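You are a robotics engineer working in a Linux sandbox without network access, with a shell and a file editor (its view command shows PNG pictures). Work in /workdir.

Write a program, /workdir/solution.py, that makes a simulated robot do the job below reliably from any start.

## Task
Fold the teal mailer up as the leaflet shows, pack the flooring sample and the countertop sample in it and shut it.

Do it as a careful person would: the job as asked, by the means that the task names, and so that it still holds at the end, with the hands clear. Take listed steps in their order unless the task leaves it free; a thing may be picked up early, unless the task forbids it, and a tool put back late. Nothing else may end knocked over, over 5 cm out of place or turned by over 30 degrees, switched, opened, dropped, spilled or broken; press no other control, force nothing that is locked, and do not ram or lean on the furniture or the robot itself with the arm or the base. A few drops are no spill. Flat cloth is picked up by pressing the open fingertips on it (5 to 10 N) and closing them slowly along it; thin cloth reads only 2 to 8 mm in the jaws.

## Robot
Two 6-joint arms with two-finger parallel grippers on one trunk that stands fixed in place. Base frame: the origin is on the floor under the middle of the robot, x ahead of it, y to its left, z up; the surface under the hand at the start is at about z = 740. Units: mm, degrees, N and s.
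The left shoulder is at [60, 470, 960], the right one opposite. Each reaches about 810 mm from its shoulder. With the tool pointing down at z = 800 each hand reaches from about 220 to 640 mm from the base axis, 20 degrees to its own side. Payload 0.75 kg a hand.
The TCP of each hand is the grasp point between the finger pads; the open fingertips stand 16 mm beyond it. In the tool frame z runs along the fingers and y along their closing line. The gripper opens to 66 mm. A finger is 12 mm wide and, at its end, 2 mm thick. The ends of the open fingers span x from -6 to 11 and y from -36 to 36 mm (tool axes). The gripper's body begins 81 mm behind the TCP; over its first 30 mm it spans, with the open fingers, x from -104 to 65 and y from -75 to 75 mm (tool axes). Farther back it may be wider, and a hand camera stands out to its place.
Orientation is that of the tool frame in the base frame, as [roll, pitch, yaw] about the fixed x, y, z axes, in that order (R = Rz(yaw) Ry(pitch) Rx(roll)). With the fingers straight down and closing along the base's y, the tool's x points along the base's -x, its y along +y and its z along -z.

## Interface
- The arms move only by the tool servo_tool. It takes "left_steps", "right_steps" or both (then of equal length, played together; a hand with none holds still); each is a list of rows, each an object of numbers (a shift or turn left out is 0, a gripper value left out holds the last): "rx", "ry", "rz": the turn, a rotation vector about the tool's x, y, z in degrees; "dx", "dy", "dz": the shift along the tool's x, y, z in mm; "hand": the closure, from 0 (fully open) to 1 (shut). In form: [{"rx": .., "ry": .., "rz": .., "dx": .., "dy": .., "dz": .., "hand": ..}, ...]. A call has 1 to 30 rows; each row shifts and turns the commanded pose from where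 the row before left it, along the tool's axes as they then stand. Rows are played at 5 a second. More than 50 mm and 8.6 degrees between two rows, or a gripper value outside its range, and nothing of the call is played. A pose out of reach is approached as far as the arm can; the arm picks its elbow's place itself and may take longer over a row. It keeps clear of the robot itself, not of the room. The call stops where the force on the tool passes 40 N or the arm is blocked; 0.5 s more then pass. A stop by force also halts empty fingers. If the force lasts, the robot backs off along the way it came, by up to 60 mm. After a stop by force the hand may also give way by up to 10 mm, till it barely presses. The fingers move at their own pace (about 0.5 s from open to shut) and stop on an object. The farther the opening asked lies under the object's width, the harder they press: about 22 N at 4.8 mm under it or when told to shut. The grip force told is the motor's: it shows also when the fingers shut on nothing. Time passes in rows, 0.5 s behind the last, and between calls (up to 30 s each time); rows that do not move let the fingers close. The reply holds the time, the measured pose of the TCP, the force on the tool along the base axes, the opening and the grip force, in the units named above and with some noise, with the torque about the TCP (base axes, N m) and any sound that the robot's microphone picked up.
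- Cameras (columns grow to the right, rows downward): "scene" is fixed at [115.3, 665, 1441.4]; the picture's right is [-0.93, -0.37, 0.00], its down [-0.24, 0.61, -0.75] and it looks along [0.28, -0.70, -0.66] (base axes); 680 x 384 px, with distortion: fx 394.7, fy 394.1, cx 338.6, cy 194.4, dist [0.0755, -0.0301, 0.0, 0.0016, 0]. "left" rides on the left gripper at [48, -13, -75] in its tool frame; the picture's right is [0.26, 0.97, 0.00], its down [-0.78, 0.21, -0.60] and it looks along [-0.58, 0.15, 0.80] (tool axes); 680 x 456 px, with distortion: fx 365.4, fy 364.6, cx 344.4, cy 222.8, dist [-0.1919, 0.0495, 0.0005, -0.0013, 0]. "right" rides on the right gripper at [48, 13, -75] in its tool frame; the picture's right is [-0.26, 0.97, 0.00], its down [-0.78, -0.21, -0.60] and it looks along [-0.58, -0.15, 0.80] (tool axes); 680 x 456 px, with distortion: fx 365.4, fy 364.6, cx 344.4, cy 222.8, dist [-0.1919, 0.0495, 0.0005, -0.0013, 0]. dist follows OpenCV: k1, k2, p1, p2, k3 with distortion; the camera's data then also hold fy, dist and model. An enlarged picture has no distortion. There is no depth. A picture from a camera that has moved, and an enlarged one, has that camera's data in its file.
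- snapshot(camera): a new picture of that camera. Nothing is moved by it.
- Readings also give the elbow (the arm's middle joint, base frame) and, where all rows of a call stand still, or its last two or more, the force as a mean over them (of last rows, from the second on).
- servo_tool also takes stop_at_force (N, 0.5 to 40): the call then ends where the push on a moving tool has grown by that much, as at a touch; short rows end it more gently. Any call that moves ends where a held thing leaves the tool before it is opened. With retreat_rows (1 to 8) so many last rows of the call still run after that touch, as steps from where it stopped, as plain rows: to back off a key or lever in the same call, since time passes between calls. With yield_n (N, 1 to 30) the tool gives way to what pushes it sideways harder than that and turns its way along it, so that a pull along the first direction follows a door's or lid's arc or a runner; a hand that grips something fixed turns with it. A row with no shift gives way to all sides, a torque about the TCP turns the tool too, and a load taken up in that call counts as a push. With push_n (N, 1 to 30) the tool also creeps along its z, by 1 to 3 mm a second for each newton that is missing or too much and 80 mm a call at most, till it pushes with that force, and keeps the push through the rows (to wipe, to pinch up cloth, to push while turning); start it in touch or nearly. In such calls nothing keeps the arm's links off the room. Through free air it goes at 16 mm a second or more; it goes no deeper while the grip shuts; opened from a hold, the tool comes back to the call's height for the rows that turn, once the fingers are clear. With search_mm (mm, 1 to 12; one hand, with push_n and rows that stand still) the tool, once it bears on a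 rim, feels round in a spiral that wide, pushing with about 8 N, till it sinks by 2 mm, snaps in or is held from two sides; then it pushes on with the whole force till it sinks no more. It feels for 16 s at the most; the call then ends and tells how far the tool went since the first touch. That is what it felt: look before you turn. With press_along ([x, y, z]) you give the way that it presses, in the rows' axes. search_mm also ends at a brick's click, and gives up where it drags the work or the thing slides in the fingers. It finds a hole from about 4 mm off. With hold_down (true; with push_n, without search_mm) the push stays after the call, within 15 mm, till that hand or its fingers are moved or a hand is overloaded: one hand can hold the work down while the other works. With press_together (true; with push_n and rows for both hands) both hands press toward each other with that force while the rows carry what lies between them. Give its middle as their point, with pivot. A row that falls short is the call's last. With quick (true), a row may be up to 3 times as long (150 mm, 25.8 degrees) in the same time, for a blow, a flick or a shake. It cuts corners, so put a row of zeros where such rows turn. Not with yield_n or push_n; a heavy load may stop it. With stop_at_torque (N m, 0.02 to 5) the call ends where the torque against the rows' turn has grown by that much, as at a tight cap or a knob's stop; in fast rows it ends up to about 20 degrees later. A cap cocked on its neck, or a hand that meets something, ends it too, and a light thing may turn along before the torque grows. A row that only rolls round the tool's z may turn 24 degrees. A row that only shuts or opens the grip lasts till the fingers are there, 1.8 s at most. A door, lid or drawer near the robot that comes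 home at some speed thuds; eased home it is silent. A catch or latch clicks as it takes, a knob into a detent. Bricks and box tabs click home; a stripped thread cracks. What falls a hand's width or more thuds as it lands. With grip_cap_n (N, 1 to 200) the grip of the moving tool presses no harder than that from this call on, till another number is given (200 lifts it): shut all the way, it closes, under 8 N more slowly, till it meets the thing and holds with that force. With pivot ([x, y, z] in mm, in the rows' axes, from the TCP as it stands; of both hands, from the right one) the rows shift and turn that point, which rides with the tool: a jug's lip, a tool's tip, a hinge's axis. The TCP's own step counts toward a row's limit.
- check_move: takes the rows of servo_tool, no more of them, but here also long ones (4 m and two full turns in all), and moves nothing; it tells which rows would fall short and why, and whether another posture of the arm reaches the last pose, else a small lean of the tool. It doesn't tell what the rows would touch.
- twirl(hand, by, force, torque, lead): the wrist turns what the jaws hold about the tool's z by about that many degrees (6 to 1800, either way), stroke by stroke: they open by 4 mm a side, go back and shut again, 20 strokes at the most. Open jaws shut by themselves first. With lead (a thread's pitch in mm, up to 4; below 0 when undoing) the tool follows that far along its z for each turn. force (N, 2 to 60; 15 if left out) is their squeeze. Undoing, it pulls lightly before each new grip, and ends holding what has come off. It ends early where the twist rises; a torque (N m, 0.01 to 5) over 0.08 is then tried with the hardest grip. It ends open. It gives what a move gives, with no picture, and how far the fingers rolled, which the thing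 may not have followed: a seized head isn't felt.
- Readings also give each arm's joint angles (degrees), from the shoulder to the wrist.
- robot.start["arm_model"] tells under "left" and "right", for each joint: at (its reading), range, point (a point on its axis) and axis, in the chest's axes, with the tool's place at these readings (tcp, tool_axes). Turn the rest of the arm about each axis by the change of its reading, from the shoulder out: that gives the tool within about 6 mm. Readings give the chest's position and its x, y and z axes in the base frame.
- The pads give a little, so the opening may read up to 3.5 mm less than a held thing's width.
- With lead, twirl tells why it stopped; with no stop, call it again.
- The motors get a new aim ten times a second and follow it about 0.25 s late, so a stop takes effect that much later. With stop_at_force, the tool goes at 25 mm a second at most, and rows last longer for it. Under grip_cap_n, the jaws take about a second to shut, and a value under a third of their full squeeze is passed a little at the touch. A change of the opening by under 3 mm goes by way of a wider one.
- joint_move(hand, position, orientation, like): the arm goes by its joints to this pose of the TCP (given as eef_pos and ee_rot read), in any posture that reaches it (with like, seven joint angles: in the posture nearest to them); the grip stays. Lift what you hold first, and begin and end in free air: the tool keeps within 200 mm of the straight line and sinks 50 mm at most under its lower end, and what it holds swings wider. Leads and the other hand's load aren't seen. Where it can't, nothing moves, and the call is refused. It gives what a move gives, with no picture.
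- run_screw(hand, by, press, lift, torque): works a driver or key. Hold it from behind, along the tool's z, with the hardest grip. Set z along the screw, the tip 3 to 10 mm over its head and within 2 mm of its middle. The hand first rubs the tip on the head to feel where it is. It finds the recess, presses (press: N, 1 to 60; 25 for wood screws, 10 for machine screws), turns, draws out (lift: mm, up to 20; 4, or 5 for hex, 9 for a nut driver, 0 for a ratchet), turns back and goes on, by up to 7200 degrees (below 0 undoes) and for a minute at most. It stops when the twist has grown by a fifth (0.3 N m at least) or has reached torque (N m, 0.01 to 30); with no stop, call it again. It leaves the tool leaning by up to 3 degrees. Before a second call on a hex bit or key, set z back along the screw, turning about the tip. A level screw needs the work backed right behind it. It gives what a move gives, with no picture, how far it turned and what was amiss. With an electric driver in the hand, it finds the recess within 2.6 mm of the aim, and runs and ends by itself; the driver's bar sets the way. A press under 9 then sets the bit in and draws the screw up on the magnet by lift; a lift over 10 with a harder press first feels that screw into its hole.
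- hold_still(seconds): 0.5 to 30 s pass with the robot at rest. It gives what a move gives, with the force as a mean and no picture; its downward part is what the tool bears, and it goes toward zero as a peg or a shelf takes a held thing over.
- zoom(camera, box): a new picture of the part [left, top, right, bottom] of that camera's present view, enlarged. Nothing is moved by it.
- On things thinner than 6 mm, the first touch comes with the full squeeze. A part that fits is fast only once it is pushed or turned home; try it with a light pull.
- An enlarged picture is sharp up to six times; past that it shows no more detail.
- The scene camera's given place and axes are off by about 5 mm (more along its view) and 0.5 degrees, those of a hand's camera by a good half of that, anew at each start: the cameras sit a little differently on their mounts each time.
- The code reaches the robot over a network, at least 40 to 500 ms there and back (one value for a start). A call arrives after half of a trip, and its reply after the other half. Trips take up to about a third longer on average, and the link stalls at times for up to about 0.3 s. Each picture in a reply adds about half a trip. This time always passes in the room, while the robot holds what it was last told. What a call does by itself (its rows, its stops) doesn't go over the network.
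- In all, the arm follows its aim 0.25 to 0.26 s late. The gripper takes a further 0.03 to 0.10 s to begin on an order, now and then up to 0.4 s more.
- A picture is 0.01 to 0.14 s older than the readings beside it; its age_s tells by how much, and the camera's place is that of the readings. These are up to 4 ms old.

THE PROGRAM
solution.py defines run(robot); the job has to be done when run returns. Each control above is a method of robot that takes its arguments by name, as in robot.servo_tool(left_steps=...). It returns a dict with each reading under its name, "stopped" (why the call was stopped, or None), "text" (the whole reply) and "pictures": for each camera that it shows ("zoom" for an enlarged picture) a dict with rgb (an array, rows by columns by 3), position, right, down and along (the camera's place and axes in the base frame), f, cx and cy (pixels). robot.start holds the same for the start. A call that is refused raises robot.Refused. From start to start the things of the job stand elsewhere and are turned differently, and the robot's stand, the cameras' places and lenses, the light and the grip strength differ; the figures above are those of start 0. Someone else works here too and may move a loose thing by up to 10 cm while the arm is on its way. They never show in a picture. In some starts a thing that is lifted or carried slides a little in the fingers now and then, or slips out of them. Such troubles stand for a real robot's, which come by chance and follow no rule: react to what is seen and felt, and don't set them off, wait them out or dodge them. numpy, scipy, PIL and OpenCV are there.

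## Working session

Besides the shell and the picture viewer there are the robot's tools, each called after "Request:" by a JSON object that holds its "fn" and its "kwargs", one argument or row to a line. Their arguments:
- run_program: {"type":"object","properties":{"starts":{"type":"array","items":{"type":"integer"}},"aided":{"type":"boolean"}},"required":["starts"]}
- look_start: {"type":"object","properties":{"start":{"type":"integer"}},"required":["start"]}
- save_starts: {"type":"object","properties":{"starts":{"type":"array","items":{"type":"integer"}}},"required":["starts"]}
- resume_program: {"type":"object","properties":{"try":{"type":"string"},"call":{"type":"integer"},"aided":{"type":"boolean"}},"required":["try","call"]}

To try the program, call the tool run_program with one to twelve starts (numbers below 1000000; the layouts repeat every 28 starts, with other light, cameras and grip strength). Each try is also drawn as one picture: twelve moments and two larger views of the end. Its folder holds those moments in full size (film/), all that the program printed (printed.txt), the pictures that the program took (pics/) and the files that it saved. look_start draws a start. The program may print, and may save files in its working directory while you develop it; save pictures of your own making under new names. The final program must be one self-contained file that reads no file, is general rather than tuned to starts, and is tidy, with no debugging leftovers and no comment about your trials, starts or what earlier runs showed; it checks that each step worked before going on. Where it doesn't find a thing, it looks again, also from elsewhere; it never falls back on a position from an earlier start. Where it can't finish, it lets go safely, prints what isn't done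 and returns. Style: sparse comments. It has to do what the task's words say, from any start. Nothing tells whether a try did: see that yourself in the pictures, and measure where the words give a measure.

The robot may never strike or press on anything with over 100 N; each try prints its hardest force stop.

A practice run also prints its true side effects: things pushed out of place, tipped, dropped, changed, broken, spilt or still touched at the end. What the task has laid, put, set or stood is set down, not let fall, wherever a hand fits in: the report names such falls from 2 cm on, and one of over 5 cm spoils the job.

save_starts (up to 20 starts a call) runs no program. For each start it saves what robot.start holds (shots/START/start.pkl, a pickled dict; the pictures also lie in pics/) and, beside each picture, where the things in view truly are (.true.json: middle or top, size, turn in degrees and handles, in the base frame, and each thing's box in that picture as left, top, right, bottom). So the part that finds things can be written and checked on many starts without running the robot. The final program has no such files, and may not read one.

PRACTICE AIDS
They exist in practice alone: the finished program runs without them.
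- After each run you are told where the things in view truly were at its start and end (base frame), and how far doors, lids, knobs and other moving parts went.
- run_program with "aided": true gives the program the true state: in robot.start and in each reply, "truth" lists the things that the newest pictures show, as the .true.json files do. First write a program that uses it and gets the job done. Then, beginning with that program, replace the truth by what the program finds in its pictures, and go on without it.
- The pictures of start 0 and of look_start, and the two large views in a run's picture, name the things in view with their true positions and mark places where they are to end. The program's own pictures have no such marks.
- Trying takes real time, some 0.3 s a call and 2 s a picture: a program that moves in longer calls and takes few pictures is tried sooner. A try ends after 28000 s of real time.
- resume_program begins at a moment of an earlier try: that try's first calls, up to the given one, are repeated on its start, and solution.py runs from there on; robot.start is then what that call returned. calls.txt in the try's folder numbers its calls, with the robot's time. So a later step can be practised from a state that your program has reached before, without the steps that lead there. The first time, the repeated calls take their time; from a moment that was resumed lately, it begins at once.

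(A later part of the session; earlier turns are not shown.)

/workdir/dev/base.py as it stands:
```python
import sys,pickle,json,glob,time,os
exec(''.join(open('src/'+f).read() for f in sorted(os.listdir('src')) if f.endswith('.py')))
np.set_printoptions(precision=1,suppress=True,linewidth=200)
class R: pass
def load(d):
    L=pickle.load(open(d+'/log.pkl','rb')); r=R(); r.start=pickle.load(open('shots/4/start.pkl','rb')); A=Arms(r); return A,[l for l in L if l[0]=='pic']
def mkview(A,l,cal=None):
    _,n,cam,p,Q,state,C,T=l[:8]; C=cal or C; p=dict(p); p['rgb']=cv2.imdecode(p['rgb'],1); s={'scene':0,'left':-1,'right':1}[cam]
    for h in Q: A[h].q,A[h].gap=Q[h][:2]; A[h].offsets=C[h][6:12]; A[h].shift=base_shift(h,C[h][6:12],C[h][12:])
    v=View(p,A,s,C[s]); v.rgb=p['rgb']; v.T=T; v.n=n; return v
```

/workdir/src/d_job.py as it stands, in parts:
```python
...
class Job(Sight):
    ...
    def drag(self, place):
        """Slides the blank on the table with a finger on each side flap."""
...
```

```bash
cd /workdir; python3 dev/lg.py '078_start17' m 403 452 | cut -c1-170; python3 dev/lg.py '078_start4' s | grep -v "floor\|count" | cut -c1-150;  python3 dev/lg.py '078_start25' s | grep -v "floor\|count\|!! an arm" | cut -c1-150
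```

```text
== 078_start17
403 pry_side>pry R(234,0,70 e-1,0,-0 F3,-4,2 g65.9) M327,0,742/-89/0 f=89 Rfe=101 Rbe=102 Rw=1 Lfe=10 Lbe=102  
407 pry_side>pry R(235,-1,5 e-0,-1,-0 F-1,0,3 g65.9) M327,0,742/-89/0   
408 pry_side>pry>land R(235,-1,1 e0,-1,-1 F-3,1,3 g65.9) M327,0,742/-89/0   
409 pry_side>pry>land R(235,-1,0 e0,-1,0 F1,0,9 g66.0) M327,0,742/-89/0   
410 pry_side>pry>land R(235,-1,-0 e0,0,-0 F-2,3,24 g65.7) M327,0,742/-89/0   
411 pry_side>pry R(169,-1,3 e0,-0,-0 F6,-4,16 g65.1) M327,0,742/-89/0   
412 pry_side>pry R(229,0,0 e12,1,0 F23,-9,21 g66.0) M327,0,742/-89/0   
413 pry_side>pry R(161,-0,3 e0,-0,-1 F4,-3,17 g65.9) M327,0,742/-89/0   
414 pry_side>pry R(158,-0,3 e1,-0,-1 F8,-5,21 g61.0) M327,0,742/-89/0   
415 pry_side>pry R(159,0,3 e-0,0,0 F9,-4,22 g60.6) M327,0,741/-89/0 Ri=12  
416 pry_side>pry R(158,0,3 e-1,0,0 F11,-6,24 g60.3) M327,0,742/-89/0 Ri=31  
417 pry_side>pry R(159,-0,82 e-0,-0,-1 F-6,5,-2 g66.1) M327,1,742/-89/0 Ri=12  
418 pry_side>pry>grip R(159,-0,82 e0,-0,-0 F-6,5,-2 g66.1) M327,1,742/-89/0   
419 pry_side>rest R(259,-11,169 e0,-2,-1 F-5,5,-2 g66.1) M327,1,742/-89/0   
422 t965 M327,1,742/-89/0  -> [8 prying the left side flap]
423 pry_side>pry L(-235,-0,68 e-0,-0,-2 F1,2,4 g63.8) M327,1,742/-89/0   
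427 pry_side>pry L(-236,0,5 e-1,0,-0 F2,2,2 g63.8) M327,1,742/-89/0   
428 pry_side>pry>land L(-236,0,1 e-1,0,-2 F2,2,4 g63.8) M327,1,742/-89/0   
429 pry_side>pry>land L(-236,0,1 e-1,0,1 F1,2,12 g64.2) M327,1,742/-89/0   
430 pry_side>pry>land L(-236,0,0 e-0,0,-0 F1,0,22 g64.2) M327,1,742/-89/0   
431 pry_side>pry L(-170,0,3 e0,0,-0 F-4,-4,12 g65.9) M327,1,742/-89/0   
432 pry_side>pry L(-233,1,0 e-15,0,0 F2,1,5 g65.9) M326,1,742/-89/0  stopped in row 6 (left hand): the force on the tool passed its limit at 40 N (the readings are from a
433 pry_side>pry>halt>sync M326,1,742/-89/0   
434 pry_side>pry>halt>sync M326,1,742/-89/0   
   434 !! an arm was stopped: stopped in row 6 (left hand): the force on the tool passed its limit a pry_side>pry>halt>sync
435 _side>withdraw>release L(-237,2,50 e0,1,-0 F-0,-0,-5 g65.9) M326,1,742/-89/0   
436 pry_side>withdraw>lift L(-238,3,130 e0,2,-0 F-0,-2,-5 g65.9) M326,1,742/-89/0   
437 pry_side>withdraw>rest R(262,-6,170 e-1,2,0 F3,-3,-0 g66.1) L(-257,3,170 e-0,0,-0 F6,6,-1 g65.9) M326,1,742/-89/0   
441 pry_side>pry L(-235,-0,69 e-0,-0,-1 F3,1,3 g65.9) M326,1,742/-89/0   
445 pry_side>pry L(-235,0,5 e0,0,0 F2,2,3 g65.9) M326,1,742/-89/0   
446 pry_side>pry>land L(-235,0,2 e0,0,-1 F1,2,2 g65.9) M326,1,742/-89/0   
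447 pry_side>pry>land L(-235,-0,0 e-0,-0,0 F2,1,9 g65.9) M326,1,742/-89/0   
448 pry_side>pry>land L(-235,0,0 e-0,0,-0 F-1,-0,21 g65.8) M326,1,742/-89/0   
449 pry_side>pry L(-170,1,3 e-1,0,-0 F-5,-3,13 g65.8) M326,1,742/-89/0   
450 pry_side>pry L(-231,0,0 e-14,0,0 F2,2,6 g65.9) M326,1,742/-89/0  stopped in row 6 (left hand): the force on the tool passed its limit at 40 N (the readings are from a
451 pry_side>pry>halt>sync M326,1,742/-89/0   
452 pry_side>pry>halt>sync M326,1,742/-89/0   
   452 !! an arm was stopped: stopped in row 6 (left hand): the force on the tool passed its limit a pry_side>pry>halt>sync
== 078_start4
1 t0 M?  -> [0 finding the mailer]
53 t89 M339,38,741/-89/0  -> [1 making room]
72 t187 M339,38,741/-89/0  -> [2 right back ear]
134 t297 M311,4,742/-90/0 Rbe=102 -> [3 left back ear]
   144 fold_back_ear>pry  stopped in row 6 (left hand): the force on the tool passed i
   146 !! an arm was stopped: stopped in row 6 (left hand): the force on the tool passed its limit a fold_back_ear>pry>halt>sync
186 t396 M313,-1,742/-91/0 Lbe=102 -> [4 front wall]
251 t528 M341,35,742/-53/0 f=86 Rfe=-10 Lfe=-10 -> [5 right front ear]
299 t617 M323,-1,742/-87/0 Rfe=101 Lr=1 -> [6 left front ear]
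317 t663 M322,-3,742/-88/0 Lfe=101 -> [7 prying the right side flap]
338 t703 M322,-2,742/-88/0 Ri=12 -> [8 prying the left side flap]
358 t742 M322,-5,742/-88/0 Li=11 -> [9 back wall]
390 t804 M307,23,742/-74/0 b=92 Lbe=89 -> [10 leaning the lid back]
398 t827 M309,23,742/-74/0 l=-33 t=-2 Lbe=88 -> [11 right side wall]
   428 fold_right_side>fold_side>roll_side  stopped in row 19 (right hand): the force on the tool passed
   430 !! an arm was stopped: stopped in row 19 (right hand): the force on the tool passed its limit d_right_side>fold_side>roll_side>halt>sync
   442 fold_right_side>fold_side>roll_side  stopped in row 6 (right hand): the force on the tool passed 
   444 !! an arm was stopped: stopped in row 6 (right hand): the force on the tool passed its limit  d_right_side>fold_side>roll_side>halt>sync
   456 fold_right_side>fold_side>roll_side  stopped in row 6 (right hand): the force on the tool passed 
   458 !! an arm was stopped: stopped in row 6 (right hand): the force on the tool passed its limit  d_right_side>fold_side>roll_side>halt>sync
   470 fold_right_side>fold_side>roll_side  stopped in row 6 (right hand): the force on the tool passed 
   472 !! an arm was stopped: stopped in row 6 (right hand): the force on the tool passed its limit  d_right_side>fold_side>roll_side>halt>sync
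   479 !! could not lock the right side wall old_right_side>fold_side>look_at_side>look
== 078_start25
1 t0 M?  -> [0 finding the mailer]
53 t84 M277,22,741/-91/0  -> [1 making room]
72 t177 M277,22,741/-91/0  -> [2 right back ear]
120 t261 M301,1,741/-90/0 Rbe=102 -> [3 left back ear]
154 t330 M303,0,742/-92/0 Lbe=102 -> [4 front wall]
   163 fold_front>drag>slide  stopped in row 12 (right hand): the force on the tool passed
224 t472 M337,27,742/-52/0 f=87 Rfe=-11 Lfe=-11 -> [5 right front ear]
272 t559 M319,-5,742/-86/0 Rfe=101 Lr=1 -> [6 left front ear]
290 t604 M320,-6,742/-87/0 Lfe=101 -> [7 prying the right side flap]
310 t640 M318,-1,742/-87/0 Ri=11 -> [8 prying the left side flap]
331 t678 M318,-8,742/-86/0 Li=10 -> [9 back wall]
363 t735 M303,19,742/-73/0 b=92 Lbe=90 -> [10 leaning the lid back]
371 t759 M305,19,742/-72/0 l=-34 t=-2 Lbe=88 -> [11 right side wall]
   389 fold_right_side>fold_side>roll_side  stopped in row 3 (right hand): the force on the tool passed 
   403 fold_right_side>fold_side>roll_side  stopped in row 5 (right hand): the force on the tool passed 
   417 fold_right_side>fold_side>roll_side  stopped in row 6 (right hand): the force on the tool passed 
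   431 fold_right_side>fold_side>roll_side  stopped in row 6 (right hand): the force on the tool passed 
   445 fold_right_side>fold_side>roll_side  stopped in row 6 (right hand): the force on the tool passed 
   454 !! could not lock the right side wall old_right_side>fold_side>look_at_side>look
```

```bash
cd /workdir; python3 dev/lg.py '078_start4' m 358 446 | grep -v "halt>sync" | cut -c1-190; python3 dev/lg.py '078_start25' m 371 404 | grep -v "halt>sync"| cut -c1-190
```

```text
== 078_start4
358 t742 M322,-5,742/-88/0  -> [9 back wall]
359 e_back_wall>hold_front R(53,-57,132 e-1,0,-1 F7,-4,2 g42.3) M322,-5,742/-88/0 f=87 Rfe=101 Rbe=102 Ri=12 Lfe=101 Lbe=102 Li=11  
363 e_back_wall>hold_front R(41,-58,45 e1,-0,-1 F5,-4,3 g42.3) M322,-5,742/-88/0   
364 wall>hold_front>settle R(39,-58,46 e-1,-0,-0 F5,-4,2 g42.3) M322,-5,742/-88/0   
365 >hold_front>pinch>grip R(38,-58,46 e-2,-0,-0 F5,-4,2 g1.9) M321,-5,742/-89/0 f=89  
366 hold_front>pinch>press R(38,-58,45 e-0,-0,-0 F-1,3,19 g1.9) M320,-5,742/-89/0   
367 front>pinch>press>calm R(38,-58,45 e-0,0,-0 F0,-1,14 g1.9) M320,-5,742/-89/0   
368 raise_back_wall>carry R(21,-58,46 e-0,2,-1 F7,-5,2 g1.9) M310,24,742/-76/0   
369 back_wall>carry>settle R(21,-60,46 e-0,-0,-1 F-7,5,-4 g1.9) M307,24,742/-75/0   
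370 back_wall>carry>settle R(21,-60,46 e-1,-1,-1 F-8,5,-5 g1.9) M307,24,742/-76/0   
371 back_wall>carry>settle R(22,-58,47 e0,1,0 F0,-2,-6 g1.9) M308,24,742/-75/0   
372 raise_back_wall>carry R(40,-57,45 e1,0,-1 F-4,4,17 g1.9) M309,23,742/-75/0   
373 e_back_wall>carry>calm R(40,-57,45 e1,0,-1 F-1,0,9 g1.9) M309,23,742/-75/0   
377 ck_wall>haul_back_wall L(-87,100,32 e0,2,-3 F-9,-9,3 g30.1) M309,22,742/-75/0   
378 >haul_back_wall>settle L(-86,99,33 e1,-0,-1 F11,10,-5 g30.1) M309,22,742/-75/0   
379 >haul_back_wall>settle L(-87,99,35 e-0,0,1 F7,7,-5 g30.1) M309,22,742/-75/0   
380 >haul_back_wall>settle L(-88,100,35 e-1,1,0 F-9,-9,2 g30.1) M309,22,742/-75/0   
381 ll>haul_back_wall>grip L(-88,100,34 e-1,2,-0 F1,3,6 g1.8) M309,22,742/-75/0 Lbe=91  
382 ck_wall>haul_back_wall L(-92,55,55 e-4,33,14 F7,6,2 g1.8) M307,23,741/-74/0 b=53 Lbe=89  
383 ck_wall>haul_back_wall L(-90,21,42 e-2,-1,1 F-0,-2,15 g1.8) M307,23,741/-74/0 b=92  
384 ll>haul_back_wall>calm L(-90,21,41 e-2,-1,1 F-5,-2,10 g1.8) M307,23,741/-74/0   
388 aise_back_wall>release R(79,-56,123 e0,-0,-2 F-6,7,-4 g40.1) M307,23,741/-74/0 f=87  
389 raise_back_wall>press L(-90,25,41 e-0,0,-0 F7,-2,25 g1.8) M307,23,741/-74/0   
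390 e_back_wall>press>calm L(-90,24,41 e-0,0,-0 F4,-0,14 g1.8) M307,23,742/-74/0   
390 t804 M307,23,742/-74/0  -> [10 leaning the lid back]
391 lean_lid_back R(-4,35,213 e1,-1,3 F7,-6,-1 g0.0) M307,23,742/-74/0   
392 lean_lid_back R(-6,178,156 e-1,-5,9 F8,-16,1 g0.0) M309,23,742/-74/0 l=-56 t=-4 Lbe=88  
393 lean_lid_back R(-6,182,152 e-1,-1,5 F4,-7,2 g0.0) M309,23,741/-74/0 l=-58  
394 lean_lid_back R(96,56,216 e1,-1,-0 F-6,9,0 g0.0) M309,23,742/-74/0 l=-33 t=-2  
395 lean_lid_back>rest R(277,-68,170 e1,-3,0 F-4,7,-2 g65.8) M309,23,742/-74/0   
398 t827 M309,23,742/-74/0  -> [11 right side wall]
399 ht_side>ease_back_wall L(-92,27,43 e-1,-0,0 F6,-1,-0 g1.8) M310,24,742/-73/0 b=88  
400 >ease_back_wall>settle L(-91,27,43 e-1,0,-0 F-6,-0,8 g1.8) M310,24,742/-73/0   
401 de>ease_back_wall>calm L(-92,27,43 e-1,0,-0 F2,-1,5 g1.8) M310,24,741/-73/0   
402 de>fold_side>lift_side R(215,-8,30 e-0,-0,2 F1,-6,4 g65.8) M310,24,742/-73/0   
403 de>fold_side>lift_side R(113,-9,126 e45,-1,-7 F1,0,-5 g65.8) M308,25,742/-74/0 Ro=52 Rr=9 Ri=24  
404 de>fold_side>lift_side R(68,-9,136 e-0,-1,3 F5,-7,1 g65.8) M308,25,742/-74/0 Ro=78 Rr=7 Ri=22  
405 ld_side>lift_side>wait M308,25,742/-74/0 Ro=80  
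406 de>fold_side>lift_side R(211,-11,110 e1,-3,-1 F-1,4,-4 g65.8) M308,25,741/-74/0 Ro=42 Rr=1 Ri=14  
410 de>fold_side>roll_side R(214,-10,61 e1,-2,1 F0,1,2 g20.5) M308,25,741/-74/0   
411 de>fold_side>roll_side R(115,-9,95 e0,-1,2 F4,-6,1 g41.6) M307,25,742/-75/0 Ro=83 Rr=3 Ri=16 Lbe=89  
412 de>fold_side>roll_side R(79,-8,47 e-1,-0,4 F7,-7,7 g27.2) M307,25,741/-75/0 Rfe=94 Rbe=96 Ro=90 Rr=99 Ri=35  
413 ld_side>roll_side>wait M307,25,741/-75/0   
414 de>fold_side>roll_side R(84,-7,26 e-7,1,10 F-10,5,3 g18.5) M308,25,741/-74/0 Rfe=89 Rbe=89 Ro=89 Rr=85 Ri=81  
415 de>fold_side>roll_side R(85,-7,26 e-6,1,10 F-10,4,6 g17.5) M308,25,741/-74/0 Rr=82 Ri=86  
416 de>fold_side>roll_side R(82,-3,26 e-3,4,18 F11,-10,22 g17.2) M310,27,741/-73/0 Ro=90 Rr=77 Ri=92  
417 de>fold_side>roll_side R(82,-10,74 e0,-3,2 F-1,2,3 g0.0) M309,26,741/-73/0 Ro=52 Rr=59 Ri=54  
418 _side>roll_side>settle R(85,-7,70 e2,-0,-2 F6,-8,2 g0.0) M309,26,741/-73/0 Ro=50 Rr=62 Ri=56  
419 _side>roll_side>settle R(81,-7,71 e-1,0,-1 F0,1,-4 g0.0) M309,26,741/-73/0 Ro=52  
420 de>fold_side>roll_side R(80,-7,69 e-2,0,2 F-6,7,32 g0.0) M309,26,741/-73/0 Rfe=92 Rbe=91 Ro=53 Rr=49 Ri=70  
421 de>fold_side>roll_side R(82,-8,97 e-1,-1,-2 F1,-0,-5 g0.0) M309,25,741/-73/0 Ro=52 Rr=54 Ri=54  
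422 ht_side>fold_side>rest R(278,-68,168 e-1,-2,-2 F-5,8,-2 g65.7) M309,25,741/-73/0 l=-32  
426 de>fold_side>roll_side R(212,-9,60 e-1,-1,-0 F0,1,4 g20.1) M309,25,741/-74/0   
427 de>fold_side>roll_side R(113,-10,91 e-2,-2,-1 F2,-3,2 g41.6) M309,25,741/-74/0   
428 de>fold_side>roll_side R(72,-3,72 e-8,5,29 F-1,2,5 g28.6) M312,29,741/-73/0 Rfe=125 Ro=58 Rr=62 stopped in row 19 (right hand): the force on the tool passed its limit at 40 N (the readin
431 _side>withdraw>release R(87,-12,117 e1,-0,-2 F-6,7,-2 g53.0) M312,29,742/-73/0 Rfe=94 Ro=48 Rr=59  
432 old_side>withdraw>lift R(87,-9,129 e2,2,-1 F1,-0,-5 g53.0) M312,29,742/-73/0   
433 old_side>withdraw>rest R(281,-69,169 e1,-0,-1 F-4,7,-2 g65.9) M312,28,742/-73/0   
434 ht_side>fold_side>rest R(281,-70,169 e1,-0,-1 F-5,8,-2 g65.9) M312,28,742/-73/0   
438 de>fold_side>roll_side R(213,-8,59 e-0,-0,-1 F1,2,3 g20.5) M312,28,742/-73/0   
439 de>fold_side>roll_side R(114,-7,93 e-1,1,1 F3,-7,1 g41.9) M311,28,742/-73/0   
440 de>fold_side>roll_side R(73,-2,71 e-6,6,28 F15,-17,30 g28.2) M315,33,742/-73/0 Rfe=120 Ro=53 Rr=64 Ri=55 Lbe=91  
441 ld_side>roll_side>wait M315,33,741/-72/0 Rfe=146 Ro=56 Rr=67 Ri=52  
442 de>fold_side>roll_side R(67,0,69 e-24,8,53 F-2,2,8 g30.4) M315,33,741/-72/0 Rfe=148 Rr=68 Ri=50 stopped in row 6 (right hand): the force on the tool passed its limit at 40 N (the reading
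445 _side>withdraw>release R(73,-10,116 e-0,-1,-2 F-7,8,-3 g57.9) M315,33,742/-72/0 Rfe=101 Ro=44 Rr=59 Ri=54  
446 old_side>withdraw>lift R(72,-10,129 e-2,-0,-1 F1,-1,-5 g57.9) M315,33,742/-72/0   
== 078_start25
371 t759 M305,19,742/-72/0  -> [11 right side wall]
372 ht_side>ease_back_wall L(-91,26,42 e-1,-1,-0 F10,0,1 g2.1) M305,20,742/-72/0 f=87 b=89 l=-34 t=-2 Rfe=100 Rbe=102 Ri=11 Lfe=101 Lbe=87 Li=10  
373 >ease_back_wall>settle L(-91,27,42 e-1,-1,-0 F9,-1,0 g2.1) M305,20,742/-72/0   
374 >ease_back_wall>settle L(-91,27,42 e-1,-1,-1 F-6,1,9 g2.1) M306,20,742/-72/0   
375 >ease_back_wall>settle L(-90,27,41 e-0,-0,-1 F-8,-2,10 g2.1) M306,20,741/-72/0 Lbe=88  
376 de>ease_back_wall>calm L(-90,27,41 e-0,0,-1 F1,-2,6 g2.1) M306,20,741/-72/0   
377 de>fold_side>lift_side R(213,-8,28 e-2,0,0 F1,-6,4 g65.8) M306,20,741/-72/0   
378 de>fold_side>lift_side R(112,-7,123 e44,1,-10 F2,-1,-5 g65.9) M305,20,742/-73/0 Ro=54 Rr=9 Ri=23  
379 de>fold_side>lift_side R(65,-7,134 e-3,1,1 F3,-4,3 g65.9) M304,20,742/-73/0 Ro=81 Rr=7 Ri=20 Lbe=89  
380 ld_side>lift_side>wait M304,20,742/-73/0   
381 de>fold_side>lift_side R(207,-8,109 e-3,-0,-2 F-0,1,-5 g65.8) M304,20,741/-73/0 Ro=43 Rr=1 Ri=13  
385 de>fold_side>roll_side R(211,-8,59 e-2,-0,-1 F-0,0,3 g19.7) M304,20,741/-73/0   
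386 de>fold_side>roll_side R(112,-8,93 e-3,-0,1 F6,-7,1 g42.3) M303,21,742/-74/0 Ro=85 Rr=3 Ri=15  
387 de>fold_side>roll_side R(72,-2,70 e-7,6,27 F17,-17,30 g28.9) M305,24,741/-73/0 Rfe=105 Rbe=113 Ro=91 Rr=56 Ri=29 Lbe=91  
388 ld_side>roll_side>wait M306,25,741/-73/0 Rbe=116 Rr=57 Ri=27  
389 de>fold_side>roll_side R(70,1,70 e-21,9,54 F-2,4,7 g30.3) M307,26,742/-73/0 Rfe=103 Rbe=115 Rr=61 Ri=25 stopped in row 3 (right hand): the force on the tool passed its limit at 40 N (the
392 _side>withdraw>release R(81,-8,116 e1,0,-2 F-6,8,-2 g55.3) M306,26,742/-73/0 Rfe=101 Rbe=102 Ro=58 Rr=34 Ri=14  
393 old_side>withdraw>lift R(80,-7,130 e1,1,0 F0,-0,-6 g55.3) M306,26,742/-73/0 Ro=57  
394 old_side>withdraw>rest R(278,-69,169 e-0,-1,-1 F-4,8,0 g63.6) M306,26,742/-73/0 f=86  
395 ht_side>fold_side>rest R(279,-69,169 e0,-1,-1 F-3,6,-2 g63.6) M306,26,742/-73/0   
399 de>fold_side>roll_side R(214,-7,60 e1,1,-0 F1,2,2 g20.0) M306,26,742/-73/0 Ro=52  
400 de>fold_side>roll_side R(114,-7,93 e-1,1,0 F4,-6,0 g41.9) M305,26,742/-74/0 Ro=72 Rr=35  
401 de>fold_side>roll_side R(69,-4,71 e-11,4,28 F11,-17,29 g27.5) M306,27,741/-73/0 Rbe=104 Ro=91 Rr=95 Ri=8  
402 ld_side>roll_side>wait M307,28,741/-73/0 Rfe=96 Rbe=99 Rr=98 Ri=10  
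403 de>fold_side>roll_side R(64,-2,69 e-27,6,53 F-4,4,7 g31.4) M307,28,741/-73/0 Ri=12 stopped in row 5 (right hand): the force on the tool passed its limit at 40 N (the readings are from af
```

```bash
cd /workdir; python3 dev/lg.py '078_start22' m 562 654 | grep -v "halt>sync" | cut -c1-190
```

```text
== 078_start22
562 t1195 M311,19,741/-75/0  -> [11 right side wall]
563 ht_side>ease_back_wall L(-89,21,44 e-0,-0,-0 F-1,0,-0 g2.0) M311,19,742/-75/0 f=85 b=88 l=-34 t=-2 Rfe=100 Rbe=102 Ri=16 Lfe=100 Lbe=92 Li=10  
564 de>ease_back_wall>calm L(-88,20,45 e1,-1,0 F1,2,2 g2.0) M310,18,742/-76/0   
565 de>fold_side>lift_side R(215,-10,26 e0,-2,-2 F1,-6,3 g66.1) M310,18,742/-76/0   
566 de>fold_side>lift_side R(113,-6,124 e45,2,-9 F1,-3,-4 g66.1) M309,18,742/-76/0 Ro=52 Rr=9 Ri=30  
567 de>fold_side>lift_side R(68,-10,132 e-0,-2,-2 F5,-7,1 g66.1) M308,19,742/-77/0 Ro=79 Rr=7 Ri=26 Lbe=93  
568 ld_side>lift_side>wait M308,19,741/-77/0 Ro=80  
569 de>fold_side>lift_side R(208,-9,111 e-2,-1,0 F-2,7,-4 g66.1) M308,19,741/-77/0 Rr=1 Ri=18  
573 de>fold_side>roll_side R(214,-11,60 e1,-3,-0 F0,2,3 g20.2) M308,19,741/-77/0 Ro=43  
574 de>fold_side>roll_side R(112,-10,90 e-3,-2,-3 F5,-7,1 g41.9) M307,19,741/-77/0 Ro=86 Rr=3 Ri=19  
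575 de>fold_side>roll_side R(80,-9,42 e0,-1,-1 F-2,1,2 g28.5) M307,19,741/-77/0 Rfe=92 Rbe=95 Ro=90 Rr=95 Ri=45 stopped in row 19 (right hand): the held thing left the tool; the commanded po
576 ld_side>roll_side>sync M307,20,741/-77/0 f=86 Rbe=92 Rr=98 Ri=43  
577 ld_side>roll_side>wait M308,21,742/-77/0 Rfe=90 Ri=47 Lbe=94  
578 de>fold_side>roll_side R(87,-9,23 e-4,-1,7 F-3,2,3 g10.8) M309,21,741/-76/0 f=85 Rbe=90 Rr=69 Ri=107  
579 de>fold_side>roll_side R(88,-8,23 e-3,-0,7 F-4,2,8 g8.5) M310,21,741/-76/0 Rr=75 Ri=105  
580 de>fold_side>roll_side R(86,-9,7 e-2,-1,-1 F3,-1,4 g12.2) M310,21,741/-76/0 Rr=80 Ri=99  click, click
581 de>fold_side>roll_side R(84,-15,72 e-2,-6,0 F-1,3,2 g0.0) M309,21,742/-76/0   
582 _side>roll_side>settle R(85,-10,70 e-1,-2,-2 F7,-6,1 g0.0) M309,20,741/-76/0   
583 _side>roll_side>settle R(85,-6,75 e-1,2,3 F2,-1,-4 g0.0) M309,20,741/-76/0   
584 de>fold_side>roll_side R(85,-6,66 e-1,3,-1 F-7,6,28 g0.0) M309,20,742/-76/0 Rr=95 Ri=86 Lbe=93  
585 de>fold_side>roll_side R(83,-4,98 e-3,4,-1 F1,-2,-5 g0.0) M308,19,742/-76/0 Rr=94  
586 ht_side>fold_side>rest R(279,-48,167 e1,2,-3 F-5,7,-0 g66.0) M308,19,741/-76/0   
589 t1288 M308,19,741/-76/0  -> [12 left side wall]
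590 ld_left_side>hold_side R(90,7,27 e-0,2,-1 F-2,2,3 g26.1) M308,19,741/-76/0   
591 _side>hold_side>settle R(89,6,27 e-1,1,-1 F-6,7,-3 g26.1) M308,19,741/-76/0   
592 _side>hold_side>settle R(91,5,28 e1,-0,0 F-6,8,-4 g26.1) M308,19,741/-76/0   
593 e>hold_side>pinch>grip R(91,4,28 e1,-1,0 F-5,7,0 g8.8) M308,18,742/-76/0   
594 >hold_side>pinch>press R(91,4,28 e-0,-1,-0 F-5,6,16 g8.8) M308,18,742/-76/0   
595 _side>pinch>press>calm R(91,3,28 e0,-1,-0 F-1,1,6 g8.8) M307,18,742/-76/0   
596 fold_left_side>release L(-83,-33,121 e2,0,6 F-1,0,-4 g25.8) M307,18,744/-76/2 Rr=95  
597 fold_left_side>rest L(-263,77,177 e3,1,7 F1,0,-5 g63.9) M307,18,745/-76/2   
598 fold_left_side>carry R(120,-51,29 e1,-1,-1 F-5,7,-0 g8.2) M306,-20,746/-105/3   
599 left_side>carry>settle R(121,-52,29 e2,-2,-1 F5,-7,3 g8.2) M305,-21,746/-105/3   
600 left_side>carry>settle R(121,-51,29 e1,-1,-0 F6,-6,3 g8.2) M306,-20,747/-105/3   
601 left_side>carry>settle R(120,-50,29 e1,0,-1 F7,-5,2 g8.2) M307,-20,746/-105/3   
602 fold_left_side>carry R(91,4,28 e-1,-1,0 F-5,2,22 g8.2) M307,-19,746/-105/3   
603 d_left_side>carry>calm R(91,4,28 e-0,-1,0 F-3,1,12 g8.2) M307,-19,746/-105/3   
607 de>fold_side>lift_side L(-212,-5,34 e3,3,6 F-1,-6,4 g63.9) M307,-19,747/-105/3 b=88  
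608 de>fold_side>lift_side L(-109,-6,130 e-41,2,-3 F-2,-1,-5 g63.7) M306,-20,748/-105/4 b=86 Lo=57 Lr=7 Li=20  
609 de>fold_side>lift_side L(-64,-4,139 e4,4,6 F-5,-7,1 g63.7) M306,-20,748/-105/4 Lo=84 Lr=6 Li=18  
610 ld_side>lift_side>wait M306,-20,748/-105/4   
611 de>fold_side>lift_side L(-209,-5,115 e1,3,4 F1,4,-5 g63.7) M306,-20,747/-105/4 Lo=45 Lr=1 Li=13  
615 de>fold_side>roll_side L(-209,-6,66 e4,2,5 F0,2,3 g19.9) M306,-20,747/-105/4   
616 de>fold_side>roll_side L(-112,-5,98 e3,3,5 F-6,-6,0 g41.6) M306,-20,747/-105/4 Lo=90  
617 de>fold_side>roll_side L(-80,3,71 e-0,11,28 F0,2,1 g31.1) M308,-25,742/-107/0 Lfe=137 Lbe=134 Lo=93 Lr=56 Li=25 stopped in row 19 (left hand): the force on the tool passed its limit at 4
620 _side>withdraw>release L(-92,-6,118 e1,-1,-0 F6,7,-2 g54.9) M307,-24,745/-106/2 Lfe=101 Lbe=102 Lo=80 Lr=36 Li=15  
621 old_side>withdraw>lift L(-92,-4,131 e1,1,1 F-1,-1,-5 g54.9) M307,-24,745/-106/2 Lo=60 Lr=30 Li=13  
622 old_side>withdraw>rest L(-280,-65,169 e-0,-1,-1 F4,8,-2 g64.1) M307,-24,745/-106/2   
623 ft_side>fold_side>rest L(-280,-65,169 e-1,-1,-1 F3,6,-2 g64.1) M307,-24,746/-106/2   
627 de>fold_side>roll_side L(-214,-9,59 e-1,-1,-1 F-1,3,3 g20.2) M307,-23,746/-106/3 Lo=52  
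628 de>fold_side>roll_side L(-114,-7,92 e1,1,-1 F-5,-6,1 g41.8) M307,-23,747/-106/3 Lo=80 Lr=32  
629 de>fold_side>roll_side L(-82,-6,40 e-3,2,-3 F2,2,1 g31.1) M309,-28,741/-107/0 Rr=93 Ri=87 Lfe=93 Lbe=93 Lo=89 Lr=80 Li=61 stopped in row 19 (left hand): the held thing left the tool; the
630 ld_side>roll_side>sync M309,-29,742/-107/0 Lfe=95 Lbe=94 Lo=91 Lr=86  
631 ld_side>roll_side>wait M311,-32,742/-107/0 Lfe=90 Lbe=90 Lr=91 Li=57  
632 de>fold_side>roll_side L(-89,-6,24 e2,2,8 F1,0,1 g10.7) M312,-32,741/-108/0 Lr=69 Li=108  
633 de>fold_side>roll_side L(-90,-5,24 e1,3,8 F5,3,4 g8.6) M312,-32,741/-108/0 Lr=71  
634 de>fold_side>roll_side L(-90,-1,9 e0,4,0 F-0,0,3 g11.4) M310,-30,743/-107/1 Lo=90 Lr=80 Li=100  click, click
635 de>fold_side>roll_side L(-88,-6,71 e-0,-1,-1 F1,3,5 g0.1) M310,-30,742/-107/0   
636 _side>roll_side>settle L(-88,-6,70 e-1,-1,-2 F-7,-7,1 g0.1) M309,-30,742/-107/0 Rr=92 Ri=88  
637 _side>roll_side>settle L(-86,-4,73 e1,1,1 F-0,-0,-5 g0.1) M309,-30,743/-107/1   
638 de>fold_side>roll_side L(-87,-7,66 e0,-1,-1 F7,5,26 g0.1) M308,-29,742/-106/0 Lr=93 Li=88  
639 de>fold_side>roll_side L(-87,-4,101 e0,2,2 F-1,-1,-6 g0.1) M308,-28,743/-106/1   
640 ft_side>fold_side>rest L(-279,-73,170 e0,-2,0 F4,6,-1 g66.0) M308,-28,744/-106/1   
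644 fold_left_side>carry R(46,52,28 e4,2,-1 F11,-4,7 g8.3) M340,0,744/-90/1   
645 left_side>carry>settle R(43,51,28 e1,2,-1 F-9,4,1 g8.3) M339,3,745/-89/2   
646 left_side>carry>settle R(44,48,28 e1,-1,-1 F-10,3,-0 g8.3) M337,3,746/-89/3   
647 left_side>carry>settle R(44,50,28 e2,-0,-1 F9,-4,2 g8.3) M338,3,745/-89/2   
648 fold_left_side>carry R(84,1,27 e-0,-0,0 F-9,4,22 g8.3) M338,3,746/-89/3 Rr=93 Ri=87  
649 d_left_side>carry>calm R(85,2,27 e0,0,1 F-6,5,14 g8.3) M338,3,746/-89/3   
650 fold_left_side>release R(90,-11,116 e-1,-1,0 F1,-0,-5 g26.5) M339,2,741/-90/0 Rr=92  
651 fold_left_side>rest R(260,-18,170 e0,2,0 F-5,6,-1 g66.2) M339,2,741/-90/0   
654 t1458 M339,2,741/-90/0  -> [13 packing the samples]
```

```bash
cd /workdir; cat dev/dry2.py; grep -n "foldF" -A8 dev/s*.py | head -60; grep -n "def hold" -A10 dev/s*.py dev/lib2.py | head -50
```

```text
"""python3 dev/dry2.py [start]: run solution.py on a kinematic fake; prints the least margins per step"""
import sys,pickle,numpy as np,builtins
sys.path.insert(0,'.'); import solution as S
from scipy.spatial.transform import Rotation as Rot
st=pickle.load(open('shots/%s/start.pkl'%(sys.argv[1:] or ['4'])[0],'rb'))
RANGE={s:np.delete(np.array(st['arm_model'][h]['range']),2,0) for s,h in S.NAME.items()}
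def grid(x,y,z): return np.array([[a,b,c] for a in np.linspace(*x) for b in np.linspace(*y) for c in np.linspace(*z)])
BODY=np.r_[grid((-18,21,3),(-75,75,9),(-105,-72,3)),grid((-104,-38,4),(-25,25,3),(-140,-100,2)),grid((40,65,2),(-10,10,2),(-92,-68,2)),grid((-40,40,3),(-35,35,3),(-230,-111,5))]
FING=np.array([[x*t+5.5*(1-t),s*(33+30*t),16-68*t] for t in np.linspace(0,1,8) for x in(-25,31) for s in(1,-1)])
LIM=dict(reach=25,dq=5,lim=12,q5=15,low=35,plate=20,hands=35,row=0,far=20)
class Fake:
    class Refused(Exception): pass
    def __init__(s): s.start=dict(st); s.cmd=None; s.m={}; s.t=0; s.t0=0; s.cap=False
    def note(s,k,v):
        if v<s.m.get(k,(1e9,))[0]: s.m[k]=(v,'%s:%d'%[w for w in spy.where() if w[1]>LINE and w[0] not in('call','<lambda>','servo_tool')][-1])
    def attach(s):
        if s.cmd is None: A=spy.job.arms; s.cmd={k:A[k].command[:2] for k in S.NAME}; s.q={k:A[k].q.copy() for k in S.NAME}; s.g={k:0 for k in S.NAME}
    def reply(s):
        if spy.job is None: return dict(pictures=st['pictures'])
        s.attach(); r=dict(heard='click',t=s.t,stopped=None,text='t:',pictures={**st['pictures'],'zoom':st['pictures']['scene']})
        for k,h in S.NAME.items():
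            p,R=S.forward(k,s.q[k]); r[h+'_eef_pos']=p; r[h+'_ee_rot']=Rot.from_matrix(R).as_euler('xyz',degrees=True); r[h+'_joint angles']=np.insert(s.q[k],2,0); r[h+'_contact_force']=np.zeros(3); r[h+'_finger_gap']=66*(1-s.g[k]) if s.g[k]<1 else 60. if s.cap else 49. if any(w[0] in('pack','make_room') for w in spy.where()) else 2.
        return r
    def servo_tool(s,left_steps=None,right_steps=None,**kw):
        s.attach(); s.cap=kw.get('grip_cap_n',200)<20; W={k:w for k,w in ((-1,left_steps),(1,right_steps)) if w}; s.t+=.7
        for i in range(len(next(iter(W.values())))):
            s.t+=.2
            for k,w in W.items():
                h=S.NAME[k][0]; r=w[i]; p,R=s.cmd[k]; d=np.array([r[x] for x in ('dx','dy','dz')]); t=np.array([r[x] for x in ('rx','ry','rz')])
                s.note('row',min(50-np.linalg.norm(d),(8.6-np.linalg.norm(t))*5))
                p=p+R@d; R=R@S.turn(t); s.cmd[k]=(p,R); s.g[k]=r['hand']; a=spy.job.arms[k]
                s.note(h+'reach',603-np.linalg.norm(p-R[:,2]*199.8-S.shoulder(k)))
                q=S.inverse(k,p,R,s.q[k]); s.note(h+'dq',25-np.abs(q-s.q[k]).max()); lim=np.minimum(q-RANGE[k][:,0],RANGE[k][:,1]-q); s.note(h+'lim%d'%(lim.argmin()+1),lim.min()); s.note(h+'q5',abs(q[4]))
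                g=S.gravity(q); q=q+S.SAG*g-a.slack*(S.FRICTION+.1*abs(g))-a.load; P,Q=a.pose(q)
                if P[2]<740: q=a.joints(P+[0,0,740-P[2]],Q,q)
                s.q[k]=q
            B={}
            for k in S.NAME:
                h=S.NAME[k][0]; p,R=S.forward(k,s.q[k]); B[k]=p+BODY@R.T; s.note(h+'far',610-(B[k][:,0]-.25*(B[k][:,2]-740)).max())
                s.note(h+'low',B[k][:,2].min()-740); p,R=s.cmd[k]; K=p+np.r_[BODY,FING]@R.T; s.note(h+"plate",np.maximum(K[:,0]-175,K[:,2]-830).min())
            s.note('hands',np.linalg.norm(B[1][:,None]-B[-1],axis=2).min())
        return s.reply()
    def joint_move(s,**k): return s.reply()
    def hold_still(s,seconds): s.t+=seconds; return s.reply()
    def zoom(s,**k): return s.reply()
    snapshot=zoom
    def failed(s,why): builtins.print('   Failed:',why,spy.where()[-4:])
    def report(s,name):
        builtins.print(name,'..%d %.0fs'%(spy.n,s.t-s.t0),' '.join('%s=%.0f@%s'%(k,*v) for k,v in s.m.items() if v[0]<[x for j,x in LIM.items() if j in k][0])); s.m={}; s.t0=s.t

import json,glob
T={}
for p in glob.glob('shots/%s/pics/*.true.json'%(sys.argv[1:] or ['4'])[0]):
    t=json.load(open(p)); T.update({x['name']:x for x in (t if isinstance(t,list) else t.get('things',t))})
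LINE=S.Sight.__init__.__code__.co_firstlineno
def look(s,*guesses):
    for g in guesses: s.state=S.bent(s.state,g[0])
    return 0
def calibrate(s):
    m=T['teal mailer']; s.state[[0,1,5]]=*m['centre'][:2],m['yaw']; s.rest(-1,1); s.tour()
S.Sight.outline=lambda s,v:S.Fit(s.state,0,0,0,0); S.Sight.look=look; S.Sight.calibrate=calibrate; S.Sight.view=lambda s,c:getattr(s,'scene',None) or S.View(st['pictures']['scene'],s.arms,0,np.zeros(6)); S.Sight.zoomed=lambda *a:None
S.search=lambda shape,*a:np.r_[T[shape.name]['centre'][:2],740,0,0,T[shape.name]['yaw']]
S.Sight.fit_sample=lambda s,shape,v,state:S.Fit(state,0,100*(len(v)==1 and 'grasp' in str(spy.where()) or len(v)>2),1,0)
f=Fake(); spy=S.Spy(f); S.DRY=f; S.run(spy)
dev/s1.py:100:def s_foldF(b): b.place(b.r); hold(b,{-1:(-45,15)},23,32,leaning); fold(b,'front wall',8,5,lean=15,end=144,slow=2.5); lift(b,'left')
dev/s1.py-101-def steps(robot,*names):
dev/s1.py-102-    b=start4(robot)
dev/s1.py-103-    for n in names: print('==',n,'from call',b.n); globals()['s_'+n](b)
dev/s1.py-104-    print('== end',b.n)
--
dev/s4.py:4:def s_foldF(b): hold(b,{-1:(-40,18)},23,35,holdpose); fold(b,'front wall',10,12,lean=15,end=154,slow=2.5); lift(b,"left")
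dev/s4.py-5-def s_pryIR(b): park(b,-1); pry(b,'right inner wall',30,9)
dev/s4.py-6-def s_pryIL(b): pry(b,'left inner wall',30,9)
dev/s1.py:15:def holdpose(b,s,lean=30):
dev/s1.py-16-    c,n=cs(lean); return frame((0,s*n,-c),x=(-1,0,0))
dev/s1.py-17-def leaning(b,s,lean):
dev/s1.py-18-    c,n=cs(lean); return b.F((-s*n,0,-c),x=(0,-1,0))
dev/s1.py:19:def hold(b,spots,force=18,lean=30,pose=holdpose):
dev/s1.py-20-    for s in spots: b.a[HAND[s]].tip=TIP.copy()
dev/s1.py-21-    b.go(**{HAND[s]:[(b.world(*uv,90),pose(b,s,lean),1,FREE),(b.world(*uv,7),None)] for s,uv in spots.items()})
dev/s1.py-22-    land(b,force,**{HAND[s]:1 for s in spots})
dev/s1.py-23-    if force>10:
dev/s1.py-24-        for s in spots: b.calm(HAND[s])
dev/s1.py-25-def lift(b,*hs,z=90):
dev/s1.py-26-    w={}
dev/s1.py-27-    for h in hs:
dev/s1.py-28-        p,R=b.a[h].true(b.a[h].qd); w[h]=[(p+3*UP,R,None,FREE),(np.array((p[0],p[1],740+z)),R)]
dev/s1.py-29-    b.go(**w)
```

```bash
cd /workdir; python3 dev/lg.py '078_start22' m 53 122 | grep -v "land\|settle" | cut -c1-150 | head -70; python3 dev/lg.py '078_start10' s | cut -c1-150
```

```text
== 078_start22
53 t94 M387,-100,741/-127/0  -> [1 making room]
55 oom>locate>find_sample R(250,173,220 e-1,1,-0 F0,-2,-3 g66.1) M387,-100,741/-127/0   
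57 oom>locate>find_sample R(202,122,237 e1,1,-3 F8,-5,-3 g66.1) M387,-100,741/-127/0   
59 oom>locate>find_sample R(140,150,197 e-0,-1,-3 F-8,5,1 g66.1) M387,-100,741/-127/0   
61 ocate>find_sample>rest R(169,47,166 e-0,-1,-4 F-7,2,-0 g66.1) M387,-100,741/-127/0   
63 oom>locate>find_sample L(-386,-313,220 e-0,0,-0 F1,-0,-5 g66.0) M387,-100,741/-127/0   
65 oom>locate>find_sample L(-324,-277,238 e-1,1,-2 F2,-8,-2 g66.0) M387,-100,741/-127/0   
67 make_room>grasp L(-292,-253,105 e-1,-3,-3 F-0,2,3 g66.0) M387,-100,741/-127/0   
   68 !! the flooring sample was moved make_room>grasp
69 _room>withdraw>release L(-291,-251,155 e-0,-1,-3 F1,-1,-5 g66.0) M387,-100,741/-127/0   
70 ake_room>withdraw>lift L(-291,-252,155 e-0,-2,-3 F-1,3,4 g66.0) M387,-100,741/-127/0   
71 ake_room>withdraw>rest R(171,46,168 e1,-2,-2 F-2,1,-1 g66.1) L(-245,-270,167 e-1,-2,-3 F-1,8,-2 g66.0) M387,-100,741/-127/0   
73 oom>locate>find_sample R(250,172,217 e-0,0,-3 F3,-5,-2 g66.1) M387,-100,741/-127/0   
75 oom>locate>find_sample R(201,122,238 e0,0,-2 F8,-5,-2 g66.1) M387,-100,741/-127/0   
77 oom>locate>find_sample R(141,151,198 e1,-1,-2 F-5,3,-1 g66.1) M387,-100,741/-127/0   
79 ocate>find_sample>rest R(171,46,166 e1,-1,-4 F-7,3,-0 g66.1) M387,-100,741/-127/0   
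81 oom>locate>find_sample L(-387,-312,222 e-1,1,2 F2,-2,-3 g66.0) M387,-100,741/-127/0   
83 make_room>rest R(172,45,167 e3,-2,-3 F-3,-0,-2 g66.1) L(-245,-270,168 e-1,-2,-2 F-1,-7,-2 g66.0) M387,-100,741/-127/0   
85 oom>locate>find_sample L(-386,-313,220 e-0,0,-0 F2,-2,-5 g66.0) M387,-100,741/-127/0   
87 oom>locate>find_sample L(-324,-279,239 e0,-1,-1 F2,-8,-3 g66.0) M387,-100,741/-127/0   
89 make_room>grasp L(-298,-256,106 e-0,-2,-2 F-0,2,3 g66.0) M387,-100,741/-127/0   
91 make_room>grasp L(-265,-231,33 e1,-2,0 F-1,3,4 g66.0) M387,-100,741/-127/0   
94 make_room>grasp L(-266,-228,10 e-1,1,2 F0,2,3 g66.0) M387,-100,741/-127/0   
95 make_room>grasp>grip L(-266,-231,5 e-1,-3,-3 F1,-1,1 g0.1) M387,-100,741/-127/0   
   95 !! the countertop sample is not in the fingers make_room>grasp>grip
96 _room>withdraw>release L(-267,-230,57 e-2,-2,-1 F-0,-2,-5 g25.2) M387,-100,741/-127/0   
97 ake_room>withdraw>lift L(-266,-227,128 e-1,1,-2 F-0,-1,-5 g25.2) M387,-100,741/-127/0   
98 ake_room>withdraw>rest R(172,45,169 e2,-2,-1 F-1,1,0 g66.1) L(-246,-269,168 e-2,-1,-2 F-1,5,-3 g66.2) M387,-100,741/-127/0   
100 oom>locate>find_sample L(-388,-312,223 e-3,2,3 F3,-3,-4 g66.2) M387,-100,741/-127/0   
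102 make_room>grasp L(-357,-263,109 e-2,3,1 F0,-5,2 g66.2) M387,-100,741/-127/0   
104 make_room>grasp L(-324,-244,31 e-1,-3,-2 F-1,2,3 g66.2) M387,-100,741/-127/0   
107 make_room>grasp L(-323,-241,7 e-0,-1,-1 F1,1,3 g66.2) M387,-100,741/-127/0   
108 make_room>grasp>grip L(-323,-240,7 e0,1,-1 F-0,-3,5 g50.8) M387,-100,741/-127/0   
109 make_room>park L(-324,-241,26 e-1,-1,-2 F-0,6,-1 g50.8) M387,-100,741/-127/0   
112 ake_room>park>set_down L(-324,-239,14 e-1,1,0 F1,-2,3 g50.8) M387,-100,741/-127/0   
118 >park>set_down>release L(-326,-236,109 e-2,3,2 F0,-1,-5 g58.9) M387,-100,741/-127/0   
119 make_room>rest R(172,45,170 e2,-2,-0 F0,-1,0 g66.1) L(-244,-269,171 e0,-1,1 F0,5,-3 g65.9) M387,-100,741/-127/0   
122 t335 M387,-100,741/-127/0  -> [2 right back ear]
== 078_start10
1 t0 M?  -> [0 finding the mailer]
53 t80 M366,-87,741/-110/0  -> [1 making room]
   56 floor >find_sample 310,-405,111 true 309,-405,111 70 0.66
   58 floor >find_sample 311,-405,111 true 309,-405,111 148 0.69
   60 floor >find_sample 310,-405,112 true 309,-405,111 180 0.72
   64 floor >find_sample 350,290,150 true 309,-405,111 40 1.00
   66 floor e_room>grasp 354,286,149 true 309,-405,111 63 0.51
   66 !! the flooring sample was moved make_room>grasp
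   72 floor >find_sample 310,-405,111 true 309,-405,111 72 0.68
   74 floor >find_sample 311,-405,111 true 309,-405,111 152 0.71
   76 floor >find_sample 311,-405,112 true 309,-405,111 182 0.73
   80 floor >find_sample 351,290,150 true 309,-405,111 40 1.00
   82 floor e_room>grasp 354,286,149 true 309,-405,111 69 0.56
   82 !! the flooring sample was moved make_room>grasp
   88 floor >find_sample 311,-406,111 true 309,-405,111 76 0.72
   90 floor >find_sample 311,-405,111 true 309,-405,111 150 0.71
   92 floor >find_sample 311,-405,112 true 309,-405,111 180 0.72
   96 floor >find_sample 350,289,149 true 309,-405,111 40 1.00
   98 floor e_room>grasp 354,286,149 true 309,-405,111 63 0.51
   98 !! the flooring sample was moved make_room>grasp
   104 floor >find_sample 310,-405,111 true 309,-405,111 75 0.71
   106 floor >find_sample 311,-405,111 true 309,-405,111 148 0.71
   108 floor >find_sample 310,-405,112 true 309,-405,111 177 0.73
   112 floor >find_sample 351,289,150 true 309,-405,111 40 1.00
   114 floor e_room>grasp 354,286,149 true 309,-405,111 65 0.53
   114 !! the flooring sample was moved make_room>grasp
   120 floor >find_sample 310,-405,111 true 309,-405,111 74 0.70
   122 floor >find_sample 311,-405,111 true 309,-405,111 146 0.70
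   124 floor >find_sample 311,-405,112 true 309,-405,111 177 0.72
   128 floor >find_sample 350,289,150 true 309,-405,111 40 1.00
   130 floor e_room>grasp 354,287,149 true 309,-405,111 63 0.51
   130 !! the flooring sample was moved make_room>grasp
   133 !! could not move the flooring sample aside make_room>withdraw>rest
```

```bash
cd /workdir
python3 dev/pv.py 078_start10 56,58,66 078_start22 58,66,90 raw; cp dev/t.png dev/t1.png; python3 dev/pv.py 078_start10 56,58,66 078_start22 58,66,90 warm
```

```text
(no output)
```

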